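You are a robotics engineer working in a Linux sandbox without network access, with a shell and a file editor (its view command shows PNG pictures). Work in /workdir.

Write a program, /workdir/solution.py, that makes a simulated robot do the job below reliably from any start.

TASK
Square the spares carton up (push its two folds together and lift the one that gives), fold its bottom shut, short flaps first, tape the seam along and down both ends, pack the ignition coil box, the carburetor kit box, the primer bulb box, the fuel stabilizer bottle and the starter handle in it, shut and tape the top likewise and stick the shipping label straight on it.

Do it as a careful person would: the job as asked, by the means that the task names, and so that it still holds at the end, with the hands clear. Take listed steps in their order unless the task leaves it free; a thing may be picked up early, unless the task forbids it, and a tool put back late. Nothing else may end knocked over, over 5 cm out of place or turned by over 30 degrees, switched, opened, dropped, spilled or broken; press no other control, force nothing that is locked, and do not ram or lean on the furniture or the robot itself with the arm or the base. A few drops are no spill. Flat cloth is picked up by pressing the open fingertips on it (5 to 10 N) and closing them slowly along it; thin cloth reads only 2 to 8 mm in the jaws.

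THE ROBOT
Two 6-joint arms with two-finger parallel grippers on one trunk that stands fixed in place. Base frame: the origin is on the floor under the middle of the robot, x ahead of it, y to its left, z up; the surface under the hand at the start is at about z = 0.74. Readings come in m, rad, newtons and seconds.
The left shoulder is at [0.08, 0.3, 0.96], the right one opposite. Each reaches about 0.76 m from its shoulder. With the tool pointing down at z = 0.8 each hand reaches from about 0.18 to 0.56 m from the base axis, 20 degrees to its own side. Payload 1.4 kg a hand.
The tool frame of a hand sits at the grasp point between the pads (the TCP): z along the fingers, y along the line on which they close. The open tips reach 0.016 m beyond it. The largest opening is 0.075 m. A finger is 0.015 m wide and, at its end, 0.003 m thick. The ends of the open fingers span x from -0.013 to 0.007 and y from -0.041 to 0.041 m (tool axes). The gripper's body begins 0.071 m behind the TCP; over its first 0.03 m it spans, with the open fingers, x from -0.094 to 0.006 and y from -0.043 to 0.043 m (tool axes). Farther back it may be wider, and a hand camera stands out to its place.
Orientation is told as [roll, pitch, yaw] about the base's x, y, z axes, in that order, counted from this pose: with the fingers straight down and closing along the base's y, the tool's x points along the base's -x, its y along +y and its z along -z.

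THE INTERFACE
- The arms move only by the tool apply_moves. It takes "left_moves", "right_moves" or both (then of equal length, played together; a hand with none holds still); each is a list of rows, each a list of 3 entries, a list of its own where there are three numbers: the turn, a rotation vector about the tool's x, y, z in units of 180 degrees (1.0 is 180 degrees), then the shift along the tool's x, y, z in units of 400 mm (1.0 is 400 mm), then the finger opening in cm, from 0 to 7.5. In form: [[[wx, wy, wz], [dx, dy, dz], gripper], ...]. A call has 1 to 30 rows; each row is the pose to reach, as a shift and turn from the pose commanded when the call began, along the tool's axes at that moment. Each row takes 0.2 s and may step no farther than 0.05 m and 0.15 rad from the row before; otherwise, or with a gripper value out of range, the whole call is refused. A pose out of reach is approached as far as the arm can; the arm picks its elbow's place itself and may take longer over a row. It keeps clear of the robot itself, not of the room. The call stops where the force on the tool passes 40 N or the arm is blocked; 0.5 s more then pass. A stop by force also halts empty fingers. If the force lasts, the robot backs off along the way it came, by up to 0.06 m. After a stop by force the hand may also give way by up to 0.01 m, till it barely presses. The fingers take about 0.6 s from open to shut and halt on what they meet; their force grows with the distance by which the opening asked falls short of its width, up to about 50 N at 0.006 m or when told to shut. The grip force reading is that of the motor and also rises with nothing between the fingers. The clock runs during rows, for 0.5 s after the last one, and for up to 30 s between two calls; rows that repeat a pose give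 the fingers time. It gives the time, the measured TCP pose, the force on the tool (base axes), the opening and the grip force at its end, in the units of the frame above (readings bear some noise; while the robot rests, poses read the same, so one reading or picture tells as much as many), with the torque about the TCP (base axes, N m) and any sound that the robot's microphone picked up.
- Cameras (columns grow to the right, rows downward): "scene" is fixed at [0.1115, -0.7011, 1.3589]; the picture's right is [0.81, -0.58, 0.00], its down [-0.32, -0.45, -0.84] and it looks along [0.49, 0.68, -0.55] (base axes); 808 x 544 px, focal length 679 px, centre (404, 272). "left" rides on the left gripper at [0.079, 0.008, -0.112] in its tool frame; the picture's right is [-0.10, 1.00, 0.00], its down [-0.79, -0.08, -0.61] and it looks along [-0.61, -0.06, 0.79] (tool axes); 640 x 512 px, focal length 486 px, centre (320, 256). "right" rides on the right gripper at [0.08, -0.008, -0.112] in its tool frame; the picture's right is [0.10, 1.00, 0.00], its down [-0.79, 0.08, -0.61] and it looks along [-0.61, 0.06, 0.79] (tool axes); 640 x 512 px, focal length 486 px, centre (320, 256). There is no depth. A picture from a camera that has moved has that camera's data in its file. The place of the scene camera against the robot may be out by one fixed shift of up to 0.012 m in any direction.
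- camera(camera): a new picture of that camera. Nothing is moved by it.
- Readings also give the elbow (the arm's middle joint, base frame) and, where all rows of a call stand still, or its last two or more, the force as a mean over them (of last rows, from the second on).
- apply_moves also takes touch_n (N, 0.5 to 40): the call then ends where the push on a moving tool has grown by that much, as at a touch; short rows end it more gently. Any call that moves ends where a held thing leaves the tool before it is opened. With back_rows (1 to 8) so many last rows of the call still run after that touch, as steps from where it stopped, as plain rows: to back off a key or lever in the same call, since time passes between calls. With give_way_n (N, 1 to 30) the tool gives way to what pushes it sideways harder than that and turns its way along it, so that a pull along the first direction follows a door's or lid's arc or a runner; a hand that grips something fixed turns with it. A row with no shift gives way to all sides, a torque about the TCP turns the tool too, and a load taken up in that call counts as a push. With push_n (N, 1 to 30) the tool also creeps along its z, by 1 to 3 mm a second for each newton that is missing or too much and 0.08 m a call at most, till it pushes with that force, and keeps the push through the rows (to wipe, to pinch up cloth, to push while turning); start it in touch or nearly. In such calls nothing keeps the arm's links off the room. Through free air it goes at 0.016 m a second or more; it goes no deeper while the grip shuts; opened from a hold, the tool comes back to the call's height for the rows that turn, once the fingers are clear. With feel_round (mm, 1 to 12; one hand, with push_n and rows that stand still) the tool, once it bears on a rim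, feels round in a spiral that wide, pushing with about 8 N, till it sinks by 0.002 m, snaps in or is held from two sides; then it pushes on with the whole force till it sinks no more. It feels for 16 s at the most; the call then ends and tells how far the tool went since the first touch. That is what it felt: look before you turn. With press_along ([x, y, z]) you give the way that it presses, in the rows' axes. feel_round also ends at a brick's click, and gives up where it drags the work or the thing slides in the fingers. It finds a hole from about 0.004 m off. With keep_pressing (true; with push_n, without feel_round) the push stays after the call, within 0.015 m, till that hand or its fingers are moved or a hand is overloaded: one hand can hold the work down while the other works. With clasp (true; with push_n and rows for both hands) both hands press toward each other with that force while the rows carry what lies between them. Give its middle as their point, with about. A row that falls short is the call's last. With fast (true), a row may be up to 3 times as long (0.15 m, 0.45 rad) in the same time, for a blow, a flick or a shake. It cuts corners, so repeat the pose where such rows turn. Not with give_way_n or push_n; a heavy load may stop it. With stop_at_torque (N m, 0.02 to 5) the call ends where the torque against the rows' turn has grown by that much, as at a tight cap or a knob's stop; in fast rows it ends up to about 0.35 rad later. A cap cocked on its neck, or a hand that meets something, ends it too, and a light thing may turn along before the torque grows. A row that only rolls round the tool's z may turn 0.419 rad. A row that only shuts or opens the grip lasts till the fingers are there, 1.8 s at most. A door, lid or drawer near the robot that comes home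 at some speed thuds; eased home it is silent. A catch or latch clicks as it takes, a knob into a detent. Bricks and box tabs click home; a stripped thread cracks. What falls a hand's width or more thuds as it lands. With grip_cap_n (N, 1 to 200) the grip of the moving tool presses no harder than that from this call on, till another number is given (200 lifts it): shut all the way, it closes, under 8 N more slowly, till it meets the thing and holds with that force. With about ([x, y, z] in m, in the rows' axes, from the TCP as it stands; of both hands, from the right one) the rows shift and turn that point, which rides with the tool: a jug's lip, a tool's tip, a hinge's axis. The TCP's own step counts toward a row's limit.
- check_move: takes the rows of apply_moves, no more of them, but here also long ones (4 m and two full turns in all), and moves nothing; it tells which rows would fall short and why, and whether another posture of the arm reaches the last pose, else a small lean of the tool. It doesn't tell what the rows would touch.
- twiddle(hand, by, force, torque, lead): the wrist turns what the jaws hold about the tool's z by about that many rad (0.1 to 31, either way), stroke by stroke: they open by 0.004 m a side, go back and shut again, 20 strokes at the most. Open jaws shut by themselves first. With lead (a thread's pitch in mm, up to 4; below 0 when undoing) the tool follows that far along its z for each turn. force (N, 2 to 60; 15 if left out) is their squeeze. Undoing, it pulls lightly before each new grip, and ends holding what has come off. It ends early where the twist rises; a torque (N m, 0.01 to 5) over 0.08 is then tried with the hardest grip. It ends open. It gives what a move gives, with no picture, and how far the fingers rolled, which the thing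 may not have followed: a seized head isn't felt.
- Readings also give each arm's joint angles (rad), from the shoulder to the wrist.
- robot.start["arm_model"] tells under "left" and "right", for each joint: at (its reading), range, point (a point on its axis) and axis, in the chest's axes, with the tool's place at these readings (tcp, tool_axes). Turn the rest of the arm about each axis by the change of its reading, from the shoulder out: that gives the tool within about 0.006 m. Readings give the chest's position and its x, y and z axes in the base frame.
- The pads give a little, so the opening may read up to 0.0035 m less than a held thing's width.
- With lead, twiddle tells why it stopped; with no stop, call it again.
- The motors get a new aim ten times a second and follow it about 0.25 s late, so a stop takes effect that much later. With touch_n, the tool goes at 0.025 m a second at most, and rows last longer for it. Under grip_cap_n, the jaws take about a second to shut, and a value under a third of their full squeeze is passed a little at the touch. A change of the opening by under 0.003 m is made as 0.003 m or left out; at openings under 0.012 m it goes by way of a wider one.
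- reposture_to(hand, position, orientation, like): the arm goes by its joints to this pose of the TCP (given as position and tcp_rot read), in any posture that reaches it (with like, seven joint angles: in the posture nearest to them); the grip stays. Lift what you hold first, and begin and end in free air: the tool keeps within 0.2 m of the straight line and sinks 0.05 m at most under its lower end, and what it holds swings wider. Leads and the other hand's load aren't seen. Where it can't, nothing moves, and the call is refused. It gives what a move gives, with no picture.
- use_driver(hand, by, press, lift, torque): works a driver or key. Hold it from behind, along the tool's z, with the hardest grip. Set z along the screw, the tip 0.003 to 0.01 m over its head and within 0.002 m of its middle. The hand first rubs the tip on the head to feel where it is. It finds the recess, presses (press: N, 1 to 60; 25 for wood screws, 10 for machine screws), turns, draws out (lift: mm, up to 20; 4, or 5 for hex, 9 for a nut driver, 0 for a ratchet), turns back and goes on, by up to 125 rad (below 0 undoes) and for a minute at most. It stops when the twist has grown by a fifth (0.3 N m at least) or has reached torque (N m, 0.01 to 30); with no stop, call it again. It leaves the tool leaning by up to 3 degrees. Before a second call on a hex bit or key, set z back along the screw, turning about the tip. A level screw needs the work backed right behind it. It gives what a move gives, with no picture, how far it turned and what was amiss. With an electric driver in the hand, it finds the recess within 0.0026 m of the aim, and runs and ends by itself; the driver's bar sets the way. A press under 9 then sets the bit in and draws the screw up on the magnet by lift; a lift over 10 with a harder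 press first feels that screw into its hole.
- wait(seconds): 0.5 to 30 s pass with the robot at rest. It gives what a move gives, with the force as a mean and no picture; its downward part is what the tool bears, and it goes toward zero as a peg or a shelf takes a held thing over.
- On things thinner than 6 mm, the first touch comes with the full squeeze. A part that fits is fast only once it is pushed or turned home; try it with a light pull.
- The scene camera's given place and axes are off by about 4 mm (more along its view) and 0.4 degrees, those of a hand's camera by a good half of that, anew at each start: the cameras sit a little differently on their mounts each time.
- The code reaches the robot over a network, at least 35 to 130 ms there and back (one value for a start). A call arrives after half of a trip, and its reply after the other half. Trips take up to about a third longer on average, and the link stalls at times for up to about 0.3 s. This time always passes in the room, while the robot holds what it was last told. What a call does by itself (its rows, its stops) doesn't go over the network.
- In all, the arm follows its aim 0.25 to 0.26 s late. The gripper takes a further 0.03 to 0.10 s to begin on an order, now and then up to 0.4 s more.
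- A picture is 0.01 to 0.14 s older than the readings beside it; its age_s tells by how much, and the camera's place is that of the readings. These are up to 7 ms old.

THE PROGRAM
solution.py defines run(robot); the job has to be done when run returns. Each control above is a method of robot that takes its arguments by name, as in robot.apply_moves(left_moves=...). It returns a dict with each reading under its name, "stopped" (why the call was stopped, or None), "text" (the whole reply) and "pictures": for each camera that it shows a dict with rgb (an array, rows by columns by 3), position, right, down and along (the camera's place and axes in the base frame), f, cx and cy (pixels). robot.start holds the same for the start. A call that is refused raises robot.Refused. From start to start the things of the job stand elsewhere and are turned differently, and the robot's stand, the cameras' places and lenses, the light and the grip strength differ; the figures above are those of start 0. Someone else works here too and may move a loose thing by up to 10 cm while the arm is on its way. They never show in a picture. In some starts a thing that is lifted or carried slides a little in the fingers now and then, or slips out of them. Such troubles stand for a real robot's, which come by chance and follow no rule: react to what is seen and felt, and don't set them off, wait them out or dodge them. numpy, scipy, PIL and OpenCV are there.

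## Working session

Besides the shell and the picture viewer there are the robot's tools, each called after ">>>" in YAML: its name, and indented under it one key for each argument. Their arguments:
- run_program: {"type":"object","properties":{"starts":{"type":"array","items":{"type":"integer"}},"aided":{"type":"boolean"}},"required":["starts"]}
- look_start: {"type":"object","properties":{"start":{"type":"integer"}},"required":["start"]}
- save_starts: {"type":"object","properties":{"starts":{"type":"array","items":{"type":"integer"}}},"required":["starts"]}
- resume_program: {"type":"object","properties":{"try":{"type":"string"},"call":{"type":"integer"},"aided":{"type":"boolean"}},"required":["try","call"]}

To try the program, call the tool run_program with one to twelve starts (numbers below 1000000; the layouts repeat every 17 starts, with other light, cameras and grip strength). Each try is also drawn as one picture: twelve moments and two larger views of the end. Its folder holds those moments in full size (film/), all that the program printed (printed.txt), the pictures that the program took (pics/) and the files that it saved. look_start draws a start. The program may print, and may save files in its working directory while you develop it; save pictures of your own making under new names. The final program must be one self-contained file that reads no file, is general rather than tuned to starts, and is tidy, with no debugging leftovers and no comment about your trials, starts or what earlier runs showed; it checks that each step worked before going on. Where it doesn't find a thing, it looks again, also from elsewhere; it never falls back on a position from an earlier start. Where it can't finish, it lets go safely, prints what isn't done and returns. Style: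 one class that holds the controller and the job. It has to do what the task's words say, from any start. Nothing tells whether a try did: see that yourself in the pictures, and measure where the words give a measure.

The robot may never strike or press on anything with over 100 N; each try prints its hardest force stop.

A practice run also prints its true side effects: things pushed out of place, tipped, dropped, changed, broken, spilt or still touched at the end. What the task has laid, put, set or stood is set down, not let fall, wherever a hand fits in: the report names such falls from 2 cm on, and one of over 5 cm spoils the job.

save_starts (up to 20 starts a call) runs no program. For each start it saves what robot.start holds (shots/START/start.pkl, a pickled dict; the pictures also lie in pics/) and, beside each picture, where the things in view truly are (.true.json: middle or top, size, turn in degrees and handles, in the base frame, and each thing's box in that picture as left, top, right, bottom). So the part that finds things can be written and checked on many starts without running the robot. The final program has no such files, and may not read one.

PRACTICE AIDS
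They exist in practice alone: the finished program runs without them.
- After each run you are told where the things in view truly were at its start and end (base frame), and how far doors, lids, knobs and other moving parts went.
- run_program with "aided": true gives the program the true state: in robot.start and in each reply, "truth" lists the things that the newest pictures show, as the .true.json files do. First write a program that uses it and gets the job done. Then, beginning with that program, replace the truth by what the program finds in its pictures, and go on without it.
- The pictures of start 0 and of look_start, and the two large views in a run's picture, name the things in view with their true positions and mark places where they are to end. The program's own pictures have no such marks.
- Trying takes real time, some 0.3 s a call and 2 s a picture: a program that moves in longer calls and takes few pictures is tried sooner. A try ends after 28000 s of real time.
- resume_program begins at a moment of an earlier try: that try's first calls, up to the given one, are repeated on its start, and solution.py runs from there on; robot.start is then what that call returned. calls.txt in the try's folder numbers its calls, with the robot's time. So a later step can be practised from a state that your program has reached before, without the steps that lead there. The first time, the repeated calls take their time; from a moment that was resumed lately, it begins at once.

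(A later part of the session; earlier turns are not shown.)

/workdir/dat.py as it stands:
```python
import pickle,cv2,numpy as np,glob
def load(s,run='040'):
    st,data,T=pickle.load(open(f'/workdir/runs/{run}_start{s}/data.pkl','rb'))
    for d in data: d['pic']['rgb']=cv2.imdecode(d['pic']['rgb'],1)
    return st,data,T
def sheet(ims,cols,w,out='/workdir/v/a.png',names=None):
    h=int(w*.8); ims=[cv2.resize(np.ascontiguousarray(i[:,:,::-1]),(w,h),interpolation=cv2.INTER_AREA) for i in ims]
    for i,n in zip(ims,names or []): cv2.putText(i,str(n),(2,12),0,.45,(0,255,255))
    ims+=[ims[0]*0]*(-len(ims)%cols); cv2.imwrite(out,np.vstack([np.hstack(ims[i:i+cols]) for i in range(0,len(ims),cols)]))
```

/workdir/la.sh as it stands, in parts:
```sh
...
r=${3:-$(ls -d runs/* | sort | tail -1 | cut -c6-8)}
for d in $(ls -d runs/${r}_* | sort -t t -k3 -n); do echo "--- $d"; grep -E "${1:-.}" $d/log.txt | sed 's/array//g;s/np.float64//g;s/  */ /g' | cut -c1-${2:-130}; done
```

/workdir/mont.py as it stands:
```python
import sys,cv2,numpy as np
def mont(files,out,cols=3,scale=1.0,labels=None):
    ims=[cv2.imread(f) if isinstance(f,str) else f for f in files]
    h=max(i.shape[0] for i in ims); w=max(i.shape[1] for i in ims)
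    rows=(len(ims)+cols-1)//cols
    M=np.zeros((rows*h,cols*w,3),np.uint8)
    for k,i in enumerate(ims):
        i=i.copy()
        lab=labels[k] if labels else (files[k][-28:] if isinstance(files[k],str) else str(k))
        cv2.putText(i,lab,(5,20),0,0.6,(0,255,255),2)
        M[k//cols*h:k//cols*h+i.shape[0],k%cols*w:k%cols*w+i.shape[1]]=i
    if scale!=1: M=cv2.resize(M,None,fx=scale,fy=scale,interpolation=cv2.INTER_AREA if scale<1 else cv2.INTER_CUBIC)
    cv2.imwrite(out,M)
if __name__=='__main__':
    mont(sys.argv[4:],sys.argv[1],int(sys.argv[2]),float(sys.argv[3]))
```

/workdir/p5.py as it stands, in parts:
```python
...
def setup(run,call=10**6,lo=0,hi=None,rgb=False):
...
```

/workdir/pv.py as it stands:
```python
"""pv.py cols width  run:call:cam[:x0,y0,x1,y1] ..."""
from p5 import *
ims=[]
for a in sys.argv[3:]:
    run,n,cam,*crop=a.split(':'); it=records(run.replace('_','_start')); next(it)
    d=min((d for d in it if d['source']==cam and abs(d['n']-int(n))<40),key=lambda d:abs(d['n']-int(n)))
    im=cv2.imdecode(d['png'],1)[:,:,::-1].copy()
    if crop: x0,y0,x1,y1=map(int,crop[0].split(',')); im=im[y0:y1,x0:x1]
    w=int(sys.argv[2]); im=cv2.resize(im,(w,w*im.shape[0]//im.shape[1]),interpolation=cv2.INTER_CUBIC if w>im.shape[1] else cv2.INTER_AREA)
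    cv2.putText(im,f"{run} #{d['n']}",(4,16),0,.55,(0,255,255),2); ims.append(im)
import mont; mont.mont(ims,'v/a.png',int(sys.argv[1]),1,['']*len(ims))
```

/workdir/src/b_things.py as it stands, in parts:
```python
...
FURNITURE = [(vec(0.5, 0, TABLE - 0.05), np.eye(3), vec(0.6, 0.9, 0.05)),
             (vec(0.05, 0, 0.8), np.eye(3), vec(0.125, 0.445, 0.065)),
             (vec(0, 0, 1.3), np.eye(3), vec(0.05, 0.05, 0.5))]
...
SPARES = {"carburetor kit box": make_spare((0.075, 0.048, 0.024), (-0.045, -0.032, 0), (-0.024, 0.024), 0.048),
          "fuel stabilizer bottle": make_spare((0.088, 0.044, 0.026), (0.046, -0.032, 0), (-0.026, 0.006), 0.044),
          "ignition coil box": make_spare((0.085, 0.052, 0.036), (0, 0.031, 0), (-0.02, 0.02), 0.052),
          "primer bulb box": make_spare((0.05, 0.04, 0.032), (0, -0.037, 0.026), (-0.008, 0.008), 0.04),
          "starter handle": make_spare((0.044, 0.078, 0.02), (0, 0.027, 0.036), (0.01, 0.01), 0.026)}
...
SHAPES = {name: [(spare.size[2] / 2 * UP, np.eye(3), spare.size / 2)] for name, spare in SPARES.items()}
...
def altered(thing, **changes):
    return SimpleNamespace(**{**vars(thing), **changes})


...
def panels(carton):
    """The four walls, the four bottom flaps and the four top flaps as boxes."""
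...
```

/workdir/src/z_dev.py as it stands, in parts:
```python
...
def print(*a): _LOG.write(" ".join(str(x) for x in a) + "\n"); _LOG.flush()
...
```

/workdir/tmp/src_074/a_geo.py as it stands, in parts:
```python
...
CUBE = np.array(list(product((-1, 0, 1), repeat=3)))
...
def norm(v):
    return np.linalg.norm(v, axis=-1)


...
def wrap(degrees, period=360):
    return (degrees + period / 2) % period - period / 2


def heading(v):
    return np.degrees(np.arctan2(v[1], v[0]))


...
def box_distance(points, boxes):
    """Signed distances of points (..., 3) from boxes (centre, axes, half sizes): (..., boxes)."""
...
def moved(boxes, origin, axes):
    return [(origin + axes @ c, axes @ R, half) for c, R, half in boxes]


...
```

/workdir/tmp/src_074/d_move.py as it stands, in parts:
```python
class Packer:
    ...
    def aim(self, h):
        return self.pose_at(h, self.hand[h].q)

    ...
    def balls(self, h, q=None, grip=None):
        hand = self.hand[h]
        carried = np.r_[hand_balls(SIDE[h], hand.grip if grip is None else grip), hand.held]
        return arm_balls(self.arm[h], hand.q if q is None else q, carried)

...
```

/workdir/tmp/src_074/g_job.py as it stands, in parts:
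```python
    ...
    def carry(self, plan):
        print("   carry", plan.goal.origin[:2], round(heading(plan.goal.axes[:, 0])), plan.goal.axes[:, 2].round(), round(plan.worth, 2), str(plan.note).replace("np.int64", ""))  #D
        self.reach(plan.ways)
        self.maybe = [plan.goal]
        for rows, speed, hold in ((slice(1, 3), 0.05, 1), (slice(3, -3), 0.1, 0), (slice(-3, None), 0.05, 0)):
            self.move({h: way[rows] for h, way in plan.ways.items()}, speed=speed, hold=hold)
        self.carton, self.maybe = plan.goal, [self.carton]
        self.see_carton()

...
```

```bash
cd /workdir && awk '/== held #902/{f=1} f' runs/074_start11/log.txt | head -34 | sed 's/  */ /g' | cut -c1-175; echo ------; awk '/== held #743/{f=1} f' runs/074_start16/log.txt | head -20 | sed 's/  */ /g' | cut -c1-175
```

```text
== held #902 at [ 0.449 -0.029 0.79 ] x -31.2 z [0. 0. 1.] skew 89 bot [? ? ? ?] top [90 90 90 90]
 #902 t=1353.7 l pt [0.362 0.013 0.843] e [-17.1 7.4 1.2] deg [ 2.7 3. -1.1] F [-4.3, 2.0, 23.3] w 0.0413 6.9
 #902 t=1353.7 r pt [ 0.49 -0.304 0.831] e [ 4. -2.8 -0.3] deg [ 0. -0.1 -0.1] F [0.2, -0.7, -4.9] w 0.0217 53.5
 STOP 903 ['stopped in row 21 (right hand): the arm was blocked; the commanded pose is now the measured one']
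 held tape gu #905 [-0. 0.0011 1.9187] 0.26 34
== touch #909 at [ 0.394 -0.001 0.79 ] x -29.2 z [-0. 0. 1.] skew 89 bot [? ? ? ?] top [90 ? 90 90]
 #909 t=1365.4 l pt [0.375 0.004 0.851] e [12.9 -8.7 7.1] deg [-2.4 -2.8 0.5] F [-0.9, 0.4, -0.5] w 0.04 0.1
 #909 t=1365.4 r pt [ 0.49 -0.069 0.787] e [-55.4 15.4 -22. ] deg [ 1.3 10.2 4. ] F [2.6, -0.2, -5.1] w 0.0217 54.1
Trouble: the tape didn't stick
 at roll_tape:1973 < tape:1911 < attempt:2162 #909
== trouble #910 at [ 0.394 -0.001 0.79 ] x -29.2 z [-0. 0. 1.] skew 89 bot [? ? ? ?] top [90 ? 90 90]
 held tape gu #915 [ 0.0006 -0.001 2.5646] 0.71 35
 #923 t=1390.9 r pt [ 0.487 -0.304 0.77 ] e [ 1.7 -3. -1.4] deg [-0.6 -0.1 -0.2] F [-1.1, 0.3, 3.0] w 0.0217 53.8
 find carton #931 -26 6 -0 mm 1.4 deg sk 88/89 0.82 186 | -26 6 -0 mm 1.4 deg sk 88/89 0.82 186
 carry [ 0.43 -0.02] -30 [-0. -0. 1.] 1.01 (array([0., 1., 0.]), {'right': ((0), (58), (180), (0)), 'left': ((324), (52), (0), (0))})
 find carton #944 -10 -2 -0 mm 5.0 deg sk 89/89 0.88 161 | -10 -2 -0 mm 5.0 deg sk 89/89 0.88 161
 carry [ 0.43 -0.02] -30 [-0. -0. 1.] 1.0 (array([0., 1., 0.]), {'right': ((30), (52), (180), (0)), 'left': ((336), (58), (0), (0))})
 find carton #957 -12 -1 -0 mm 4.3 deg sk 88/89 0.98 172 | -12 -1 -0 mm 4.3 deg sk 88/89 0.98 172
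 carry [ 0.43 -0.02] -30 [-0. -0. 1.] 1.0 (array([0., 1., 0.]), {'left': ((318), (52), (0), (0)), 'right': ((12), (52), (180), (0))})
 find carton #970 -8 -2 -0 mm 5.4 deg sk 88/89 0.87 262 | -8 -2 -0 mm 5.4 deg sk 88/89 0.87 262
 carry [ 0.43 -0.02] -30 [-0. -0. 1.] 1.05 (array([0., 1., 0.]), {'left': ((342), (52), (0), (0)), 'right': ((318), (52), (180), (0))})
 find carton #983 -6 -1 -0 mm 6.7 deg sk 88/89 0.82 229 | -6 -1 -0 mm 6.8 deg sk 88/89 0.82 229
 carry [ 0.43 -0.02] -30 [-0. -0. 1.] 1.05 (array([0., 1., 0.]), {'left': ((318), (52), (0), (0)), 'right': ((6), (52), (180), (0))})
 find carton #996 -10 -2 -0 mm 5.1 deg sk 88/89 0.96 212 | -11 -2 -0 mm 5.2 deg sk 88/89 0.96 212
 carry [ 0.43 -0.02] -30 [-0. -0. 1.] 1.1 (array([0., 1., 0.]), {'left': ((336), (52), (0), (0)), 'right': ((12), (52), (180), (0))})
 find carton #1009 -10 -1 -0 mm 4.3 deg sk 88/89 0.95 191 | -10 -1 -0 mm 4.3 deg sk 88/89 0.95 190
 carry [ 0.43 -0.02] -30 [-0. -0. 1.] 1.06 (array([0., 1., 0.]), {'right': ((24), (58), (180), (0)), 'left': ((342), (58), (0), (0))})
 find carton #1022 -10 -2 -0 mm 4.2 deg sk 89/89 0.96 230 | -10 -2 -0 mm 4.2 deg sk 89/89 0.96 230
 carry [ 0.43 -0.02] -30 [-0. -0. 1.] 1.09 (array([0., 1., 0.]), {'right': ((354), (52), (180), (0)), 'left': ((336), (58), (0), (0))})
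 find carton #1035 -6 -2 -0 mm 4.8 deg sk 88/89 0.81 173 | -6 -2 -0 mm 4.8 deg sk 88/89 0.80 173
 find leaflet #1035 -7 -11 mm 0.6 deg 0.37 129 | -7 -12 mm 0.5 deg 0.36 129
Trouble: the carton didn't come to stand as it should
 at stand:1757 < roll_tape:1927 < tape:1911 < attempt:2162 #1035
== trouble #1036 at [ 0.439 -0.014 0.79 ] x -10.0 z [ 0. -0. 1.] skew 89 bot [90 ? ? ?] top [90 89 90 89]
------
== held #743 at [ 0.43 -0.024 0.79 ] x -30.8 z [0. 0. 1.] skew 89 bot [? ? ? ?] top [90 ? 90 ?]
 #743 t=1142.9 l pt [0.361 0.019 0.845] e [-12. 4.1 3.5] deg [ 1.1 2. -0.5] F [-4.4, 2.0, 24.0] w 0.0413 5.1
 #743 t=1142.9 r pt [ 0.439 -0.286 0.828] e [ 1.1 -1.1 -3. ] deg [ 0.2 -0. -0.2] F [-0.1, 0.4, -4.9] w 0.0219 55.7
 held tape gu #745 [-0.0005 -0.0025 7.5306] 0.3 40
== touch #748 at [ 0.43 -0.024 0.79 ] x -30.8 z [-0. 0. 1.] skew 89 bot [? ? ? ?] top [90 ? 90 ?]
 #748 t=1152.4 l pt [0.362 0.02 0.845] e [-11. 5.2 3.2] deg [ 1.1 1.8 -0.2] F [-8.5, 6.0, 26.1] w 0.0413 4.3
 #748 t=1152.4 r pt [ 0.537 -0.087 0.801] e [ 2.5 -5.8 -8. ] deg [-0.3 0.2 -0.4] F [7.1, -3.9, -4.1] w 0.0219 56.1
Trouble: the tape didn't stick
 at roll_tape:1973 < tape:1911 < attempt:2162 #748
== trouble #749 at [ 0.43 -0.024 0.79 ] x -30.8 z [-0. 0. 1.] skew 89 bot [? ? ? ?] top [90 ? 90 ?]
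Trouble: the right hand found no free way
 at travel:1002 < put:1329 < let_go:2138 < recover:2142 < attempt:2161 #751
== trouble #752 at [0.373 0.006 0.79 ] x -28.6 z [ 0. -0. 1.] skew 89 bot [? ? ? ?] top [90 90 90 ?]
 held tape gu #756 [-0.0003 -0.0044 10.6186] 0.62 42
 #766 t=1181.2 r pt [ 0.438 -0.285 0.772] e [ 0.5 -0.1 1.9] deg [ 0.4 0.6 -0.2] F [-1.0, 1.6, 8.6] w 0.0219 55.8
 find carton #774 -8 7 -0 mm 3.2 deg sk 88/89 0.80 240 | -8 7 -0 mm 3.1 deg sk 87/89 0.78 221
 carry [ 0.43 -0.02] -30 [-0. -0. 1.] 1.09 (array([0., 1., 0.]), {'right': ((354), (52), (180), (0)), 'left': ((348), (52), (0), (0))})
 find carton #787 3 -0 -0 mm 0.2 deg sk 88/89 0.86 250 | -24 14 -0 mm 0.4 deg sk 87/89 0.56 232
 approach tape gu 3 -2 mm 0.6 deg -> 0 0 mm 0.0 deg dz 7 0.8 114 []
 grip tape gu 0.0219 55.9
```

```bash
cd /workdir && python3 pv.py 3 600 074_11:902:scene 074_11:905:right 074_11:931:scene 074_11:940:left 074_11:944:scene 074_11:953:right
```

```text
(no output)
```

View /workdir/v/a.png

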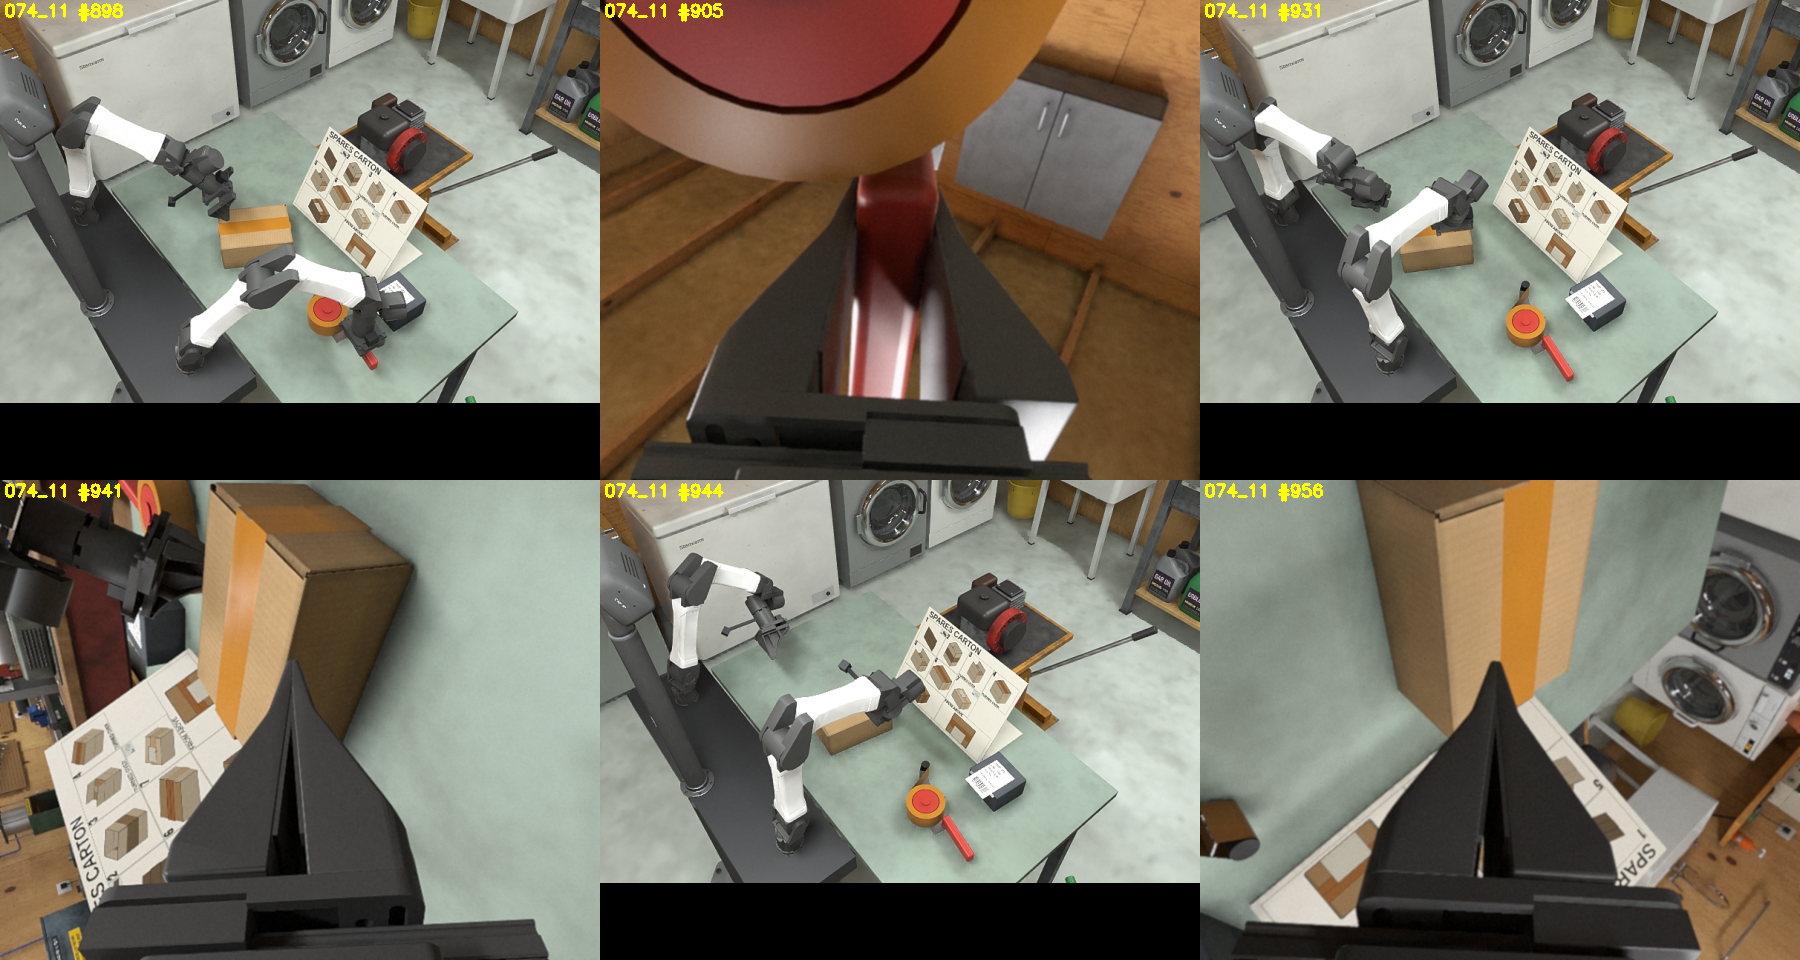

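```bash
cd /workdir && sed -n 945,958p runs/074_start11/calls.txt | cut -c1-200; cat > p26.py <<'E'
from p5 import *
def states(run):
    f=open(f'/workdir/runs/{run}/states.pkl','rb')
    try:
        while True: yield pickle.load(f)
    except EOFError: pass
if __name__=='__main__':
    run='074_start11'; P,_=setup(run,957,hi=-1)
    L=P.things['leaflet']; print(L.origin,heading(L.axes[:,0]), P.T.get('leaflet'))
    print([ (n,t['centre'],t.get('size')) for n,t in P.T.items() if 'carton' not in n and n not in SPARES])
    c=altered(P.slanted); print(box_distance(np.array([b[0]+b[1]@(k*b[2]) for b in panels(c)[:4] for k in CUBE]),moved(SHAPES['leaflet'],L.origin,L.axes)).min(0))
E
python3 p26.py | cut -c1-400; grep -h "carry" -A1 runs/074_start*/log.txt | grep -E "carry|find carton" | head -0; for s in 1 3 5 7 10 14 16; do echo -n "$s: "; grep -c carry runs/074_start$s/log.txt; done
```

```text
945 1422.7 s apply_moves
946 1425.1 s apply_moves
947 1425.1 s camera
948 1425.2 s camera
949 1425.3 s camera
950 1427.5 s apply_moves
951 1429.0 s apply_moves
952 1431.1 s apply_moves
953 1433.3 s apply_moves
954 1433.4 s camera
955 1436.5 s apply_moves
956 1436.5 s camera
957 1436.6 s camera
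958 1440.5 s apply_moves
[ 0.7326 -0.1731  0.74  ] -90.89896936778234 {'name': 'leaflet', 'centre': [0.742, -0.173, 0.873], 'size': [0.42, 0.193, 0.265], 'yaw': -91.0, 'tilt': 0, 'foot_top_z': [0.74, 1.005]}
[('shipping label', [0.597, -0.465, 0.815], [0.076, 0.114, 0.0]), ('tape gun', [0.423, -0.435, 0.769], [0.307, 0.125, 0.058]), ('label feeder', [0.623, -0.467, 0.777], [0.12, 0.118, 0.075]), ('leaflet', [0.742, -0.173, 0.873], [0.42, 0.193, 0.265]), ('garden sprayer pump handle', [0.65, -0.8, 0.511], None)]
[0.0964 0.1391]
1: 5
3: 8
5: 9
7: 9
10: 8
14: 8
16: 9
```

```bash
cd /workdir && cat > p27.py <<'E'
from p26 import *
import sys
for run in sorted(glob.glob(f'runs/{sys.argv[1]}_start*')):
    run=run[5:]; L=open(f'runs/{run}/log.txt').read()
    ev=[(float(m[1]),float(m[2]),float(m[3]),m[4],int(m[5])) for m in re.finditer(r"carry \[ *(\S+) +(\S+?) *\] (\S+) .*?array\(\[ *(\S+),.*?\n(?:.*\n)*?.*find carton #(\d+)",L)]
    S=[(n,b) for n,b in states(run)]; out=''
    for x,y,hd,nx,n in ev[:11]:
        c=next((pickle.loads(b)['carton'] for k,b in S if k>n),None)
        if c: out+=" %s%.0f:(%.0f,%.0f,%.0f)"%('E' if abs(float(nx))>.5 else 'L',hd%180,1e3*(c.origin[0]-x),1e3*(c.origin[1]-y),wrap(heading(c.axes[:,0])-hd,180))
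    print(run[9:],out)
E
python3 p27.py 074
```

```text
1  E90:(-3,-1,-3) E150:(-1,3,0) E90:(-0,2,0) E90:(-3,2,-0) E90:(-1,0,-2)
10  E90:(3,-4,1) E90:(-1,-2,-0) E150:(2,0,-1) E90:(0,-0,-0) E90:(-5,-2,0) E90:(-1,-1,-0) E150:(0,-3,-1) E80:(1,-1,1)
11  E90:(1,-1,0) E150:(-1,-2,-2) E90:(1,1,1) E90:(-3,0,0) E90:(-1,2,-1) E150:(-7,-1,-1) L150:(-4,1,20) L150:(-8,6,16) L150:(1,3,20) L150:(10,1,25) L150:(-5,4,21)
12 
14  E90:(3,-4,0) E90:(1,-2,-0) E150:(-0,-1,1) E90:(-4,2,1) E90:(-4,0,1) E90:(-5,1,1) E150:(-4,4,-3) E80:(-5,5,4)
16  E90:(2,-4,-1) E90:(1,0,1) E150:(-1,-0,-0) E90:(3,1,1) E90:(1,0,-0) E90:(0,-0,-1) E150:(-1,-2,-1) L150:(-5,0,0) E80:(-2,-1,-1)
3  E90:(-0,0,1) E90:(1,-2,-2) E150:(1,0,3) E90:(-2,1,0) E90:(-1,0,-0) E90:(2,-0,-3) E150:(-0,-0,-2) E80:(-2,2,-2)
4  E90:(0,-0,1) E150:(-1,2,-1) E90:(-2,2,1) E90:(-3,-1,0) E90:(2,0,-1)
5  E90:(-2,-1,0) E90:(1,-1,0) E150:(-0,-1,1) E90:(2,3,1) E90:(0,1,1) E90:(0,-1,-1) E119:(-3,-2,-4) L150:(-0,-2,5) L60:(4,2,-2)
6  E90:(1,-2,1) E90:(-2,-0,-1) E150:(-1,-0,-0) E90:(1,2,-0) E90:(-3,-1,0) E90:(-1,-1,-2) E120:(-2,-0,-4) E133:(-1,3,-2) L150:(1,0,1) L60:(5,4,-1)
7  E90:(-1,-4,-0) E90:(-10,1,2) E150:(-1,-0,-1) E90:(3,2,1) E90:(-3,0,1) E90:(-1,1,-0) E120:(-3,1,-2) L150:(-2,-3,5) L50:(4,2,-1)
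8  E90:(2,-1,-0) E150:(1,-1,0) L150:(-2,-2,-0) E90:(4,-1,1) E90:(1,-2,-0) E90:(3,-3,-2) E150:(1,-1,-2) E80:(1,-2,-1)
```

```bash
cd /workdir && grep -h "STOP" runs/07[34]_start*/log.txt | grep -v "held thing" | cut -c1-140 | head; cat > p28.py <<'E'
from p26 import *
run='074_start11'; P,_=setup(run,903,hi=-1)
for n,b in states(run):
    if n in (902,903,904):
        P.__dict__.update(pickle.loads(b)); h='right'; B=P.balls(h); out=[]
        for name,boxes in [('table',FURNITURE[:1]),('plate',FURNITURE[1:2]),('carton',panels(P.carton))]+[(k,moved(SHAPES[k],t.origin,t.axes)) for k,t in P.things.items() if k not in SPARES]:
            d=box_distance(B[0][0],boxes).min(1)-B[1]; out.append(f"{name} {1e3*d.min():.0f}@{d.argmin()}")
        O=P.balls('left'); d=(norm(B[0][0][:,None]-O[0][0])-O[1]-B[1][:,None]); 
        print(n,P.aim(h)[0].round(3),P.aim(h)[1][:,2].round(2),np.degrees(P.hand[h].q).round(),out,'other %.0f'%(1e3*d.min()),len(B[1]))
print(np.degrees(P.arm['right'].range).round())
E
python3 p28.py
```

```text
  STOP 590 ['stopped in row 2 (left hand): the force on the tool passed its limit at 41 N (the readings are from after the stop); the comman
  STOP 150 ['stopped in row 7 (left hand): the force on the tool passed its limit at 40 N (the readings are from after the stop); the comman
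  STOP 471 ['stopped in row 7 (left hand): the arm was blocked (hand on something outside); the commanded pose is now the measured one']
  STOP 485 ['stopped in row 7 (left hand): the arm was blocked (hand on something outside); the commanded pose is now the measured one']
  STOP 557 ['left hand out of reach, approached as far as the arm can: row 16 (row 16: joint 4 at its end (1 is at the shoulder); short by 0
  STOP 903 ['stopped in row 21 (right hand): the arm was blocked; the commanded pose is now the measured one']
902 [ 0.423 -0.475  0.831] [ 0.  0. -1.] [-33.  36.  90.  53.  90.  68.] ['table 69@69', 'plate 115@86', 'carton 138@77', 'label feeder 72@73', 'leaflet 152@77'] other 289 97
903 [ 0.615 -0.143  1.081] [ 0.59  0.8  -0.14] [ 2. 26. 85. -9. 39.  9.] ['table 165@77', 'plate 122@86', 'carton 68@77', 'label feeder 240@56', 'leaflet 62@65'] other 172 97
903 [ 0.615 -0.143  1.081] [ 0.59  0.8  -0.14] [ 2. 26. 85. -9. 39.  9.] ['table 165@77', 'plate 122@86', 'carton 68@77', 'label feeder 240@56', 'leaflet 62@65'] other 172 97
904 [ 0.606 -0.119  0.988] [0.51 0.86 0.  ] [  4.  35. 103. -48.  35.   5.] ['table 57@79', 'plate 116@86', 'carton 25@79', 'label feeder 176@56', 'leaflet 17@65'] other 216 97
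[[-148.  173.]
 [ -88.  118.]
 [   2.  175.]
 [ -88.   88.]
 [   2.  178.]
 [-118.  118.]]
```

```bash
cd /workdir && grep -vE "^  #|held |TEXT" runs/074_start12/log.txt | awk '/MARK finding/{f=1} f' | head -42 | sed 's/array//g;s/np.float64//g;s/  */ /g' | cut -c1-150; echo -----; awk '/MARK taping the top/{f=1} f' runs/074_start14/log.txt | head -32 | sed 's/array//g;s/np.float64//g;s/np.int64//g;s/  */ /g' | cut -c1-150
```

```text
MARK finding the things call 82 t 215.6 cpu 39
 drag plan carton [-0.0414 0.0246 -9.8067] [ -0.0332 0.0163 -11.8562] 0.68
 press carton {'right': ([ 0.1, -0. , -1. ]), 'left': ([ 0.1, -0. , -1. ])} 1.3
 astray ['starter handle', 'primer bulb box']
 move plan starter left 180.0 0.0 0.0 0.0 0.0 0.0 1.3
 move plan starter left 180.0 0.0 -10.0 0.0 0.0 0.0 1.27
 approach starter -4 -5 mm -1.1 deg -> -2 -7 mm -0.6 deg dz -0 0.93 68 [(0.33), (0.63)]
 grip starter 0.0435 21.6
 drag plan carton [-0.0414 0.0246 -9.8067] [ -0.0332 0.0163 -11.8562] 0.68
 press carton {'right': ([ 0.1, -0. , -1. ]), 'left': ([ 0.1, -0. , -1. ])} 1.3
 astray ['primer bulb box']
 move plan primer left 180.0 0.0 -5.0 0.0 0.0 0.0 1.28
 move plan primer left 180.0 0.0 -5.0 0.0 0.0 0.0 1.28
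 approach primer -6 -4 mm -0.4 deg -> -6 -3 mm -0.4 deg dz 2 1.0 62 [(0.47), (1.0)]
 grip primer 0.0388 12.8
 drag plan carton [-0.0264 0.0396 -4.8067] [-0.0032 0.0463 -1.8562] 0.56
 press carton {'right': ([ 0.1, -0. , -1. ]), 'left': ([ 0.1, -0. , -1. ])} 1.3
 astray ['primer bulb box']
 move plan primer left 180.0 0.0 0.0 0.0 0.0 0.0 1.3
 move plan primer left 180.0 0.0 0.0 0.0 0.0 0.0 1.3
 approach primer -7 -4 mm -1.0 deg -> -7 -2 mm -0.6 deg dz 5 1.0 62 [(0.47), (1.0)]
 grip primer 0.039 11.6
 drag plan carton [-0.0414 0.0246 -9.8067] [ -0.0332 0.0163 -11.8562] 0.68
 press carton {'right': ([ 0.1, -0. , -1. ]), 'left': ([ 0.1, -0. , -1. ])} 1.3
 astray ['primer bulb box']
 move plan primer left 180.0 0.0 0.0 0.0 0.0 0.0 1.3
 move plan primer left 180.0 0.0 0.0 0.0 0.0 0.0 1.3
 approach primer -8 -3 mm 0.0 deg -> -8 -4 mm -0.5 deg dz 5 1.0 62 [(0.47), (1.0)]
 grip primer 0.0388 13.2
 drag plan carton [-0.0264 0.0396 -4.8067] [-0.0032 0.0463 -1.8562] 0.56
 press carton {'right': ([ 0.1, -0. , -1. ]), 'left': ([ 0.1, -0. , -1. ])} 1.3
 astray ['primer bulb box']
 move plan primer left 180.0 0.0 0.0 0.0 0.0 0.0 1.3
 move plan primer left 180.0 0.0 0.0 0.0 0.0 0.0 1.3
 approach primer -12 -4 mm -1.0 deg -> -7 -2 mm -0.6 deg dz 6 1.0 62 [(0.47), (1.0)]
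 grip primer 0.0388 11.8
 drag plan carton [-0.0414 0.0246 -9.8067] [ -0.0332 0.0163 -11.8562] 0.68
 press carton {'right': ([ 0.1, -0. , -1. ]), 'left': ([ 0.1, -0. , -1. ])} 1.3
 astray ['primer bulb box']
 move plan primer left 180.0 0.0 0.0 0.0 0.0 0.0 1.3
 move plan primer left 180.0 0.0 0.0 0.0 0.0 0.0 1.3
 approach primer -9 -2 mm 0.0 deg -> -7 -3 mm -0.1 deg dz 4 1.0 62 [(0.47), (1.0)]
-----
MARK taping the top call 903 t 1411.8 cpu 98
 label plan 80 1 1.29
 label plan 70 1 1.29
 label plan 60 1 1.29
 label plan 50 1 1.29
 carry [0.39 0. ] -100 [-0. 0. 1.] 0.72 (([-1., -0., -0.]), {'right': ((36), (64), (180), (0)), 'left': ((6), (52), (0), (0))})
 find carton #916 -15 10 -0 mm -4.4 deg sk 88/88 0.93 293 | 7 12 -0 mm 59.5 deg sk 88/88 0.12 290
 approach label f -10 6 mm 1.3 deg -> -10 8 mm 1.4 deg dz -6 0.96 112 []
 label grip 0.001 53.6 41.8
 STOP 927 ['stopped in row 8 (right hand): the held thing left the tool; the commanded pose is now the measured one']
Trouble: the label isn't between the fingers
 at check_holds:755 < play:798 < play:2258 < move:825 < nudge:842 #927
== trouble #928 at [0.392 0.001 0.79 ] x -96.7 z [-0. 0. 1.] skew 88 bot [? ? ? ?] top [90 ? 90 ?]
 find carton #935 -16 10 -0 mm -4.3 deg sk 89/88 0.90 313
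 find label f #935 -5 -11 mm -0.5 deg 0.27 113 | -46 30 mm -161.2 deg 0.16 126
 label plan 80 1 1.14
 label plan 70 1 1.19
 label plan 60 0 1.27
 label plan 50 0 1.26
 approach label f -10 8 mm 1.4 deg -> 8 -6 mm -11.4 deg dz -3 0.49 99 []
 find label f #942 -32 -10 mm 152.8 deg 0.32 157 | -22 1 mm -10.3 deg 0.28 144
 find label f #946 -8 6 mm 1.2 deg 0.26 243 | -8 6 mm 1.4 deg 0.26 244
 find label f #950 -14 2 mm -0.8 deg 0.25 412 | -14 2 mm -93.0 deg 0.23 403
 find label f #953 -14 3 mm -1.4 deg 0.31 512 | -27 -8 mm -121.5 deg 0.16 521
Trouble: the label feeder isn't to be seen
 at see:1277 < approach:1288 < take_label:2060 < label:2111 < attempt:2162 #953
== trouble #954 unseen
 find carton #961 -16 9 -0 mm -4.4 deg sk 89/88 0.96 309
 find label f #961 -21 -21 mm -53.8 deg 0.35 54 | -1 -17 mm 2.9 deg 0.26 62
 label plan 80 1 1.22
 label plan 70 1 1.0
 label plan 60 0 1.25
```

```bash
cd /workdir; wc -l src/*.py; cat b2.sh e32.py
```

```text
   212 src/a_geo.py
   208 src/b_things.py
   231 src/c_see.py
   376 src/d_move.py
   275 src/e_look.py
   271 src/f_arrange.py
   104 src/f_square.py
   213 src/g_job.py
   115 src/h_tape.py
   119 src/i_pack.py
    66 src/j_run.py
   113 src/z_dev.py
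  2303 total
#!/bin/bash
cat src/[a-y]_*.py src/z_dev.py "$@" > solution.py; python3 -m py_compile solution.py
def run(robot):
    d = Dev(robot)
    try: d.work(d.steps())
    except Exception: print(traceback.format_exc()[-900:])
    d.snap("end")
```

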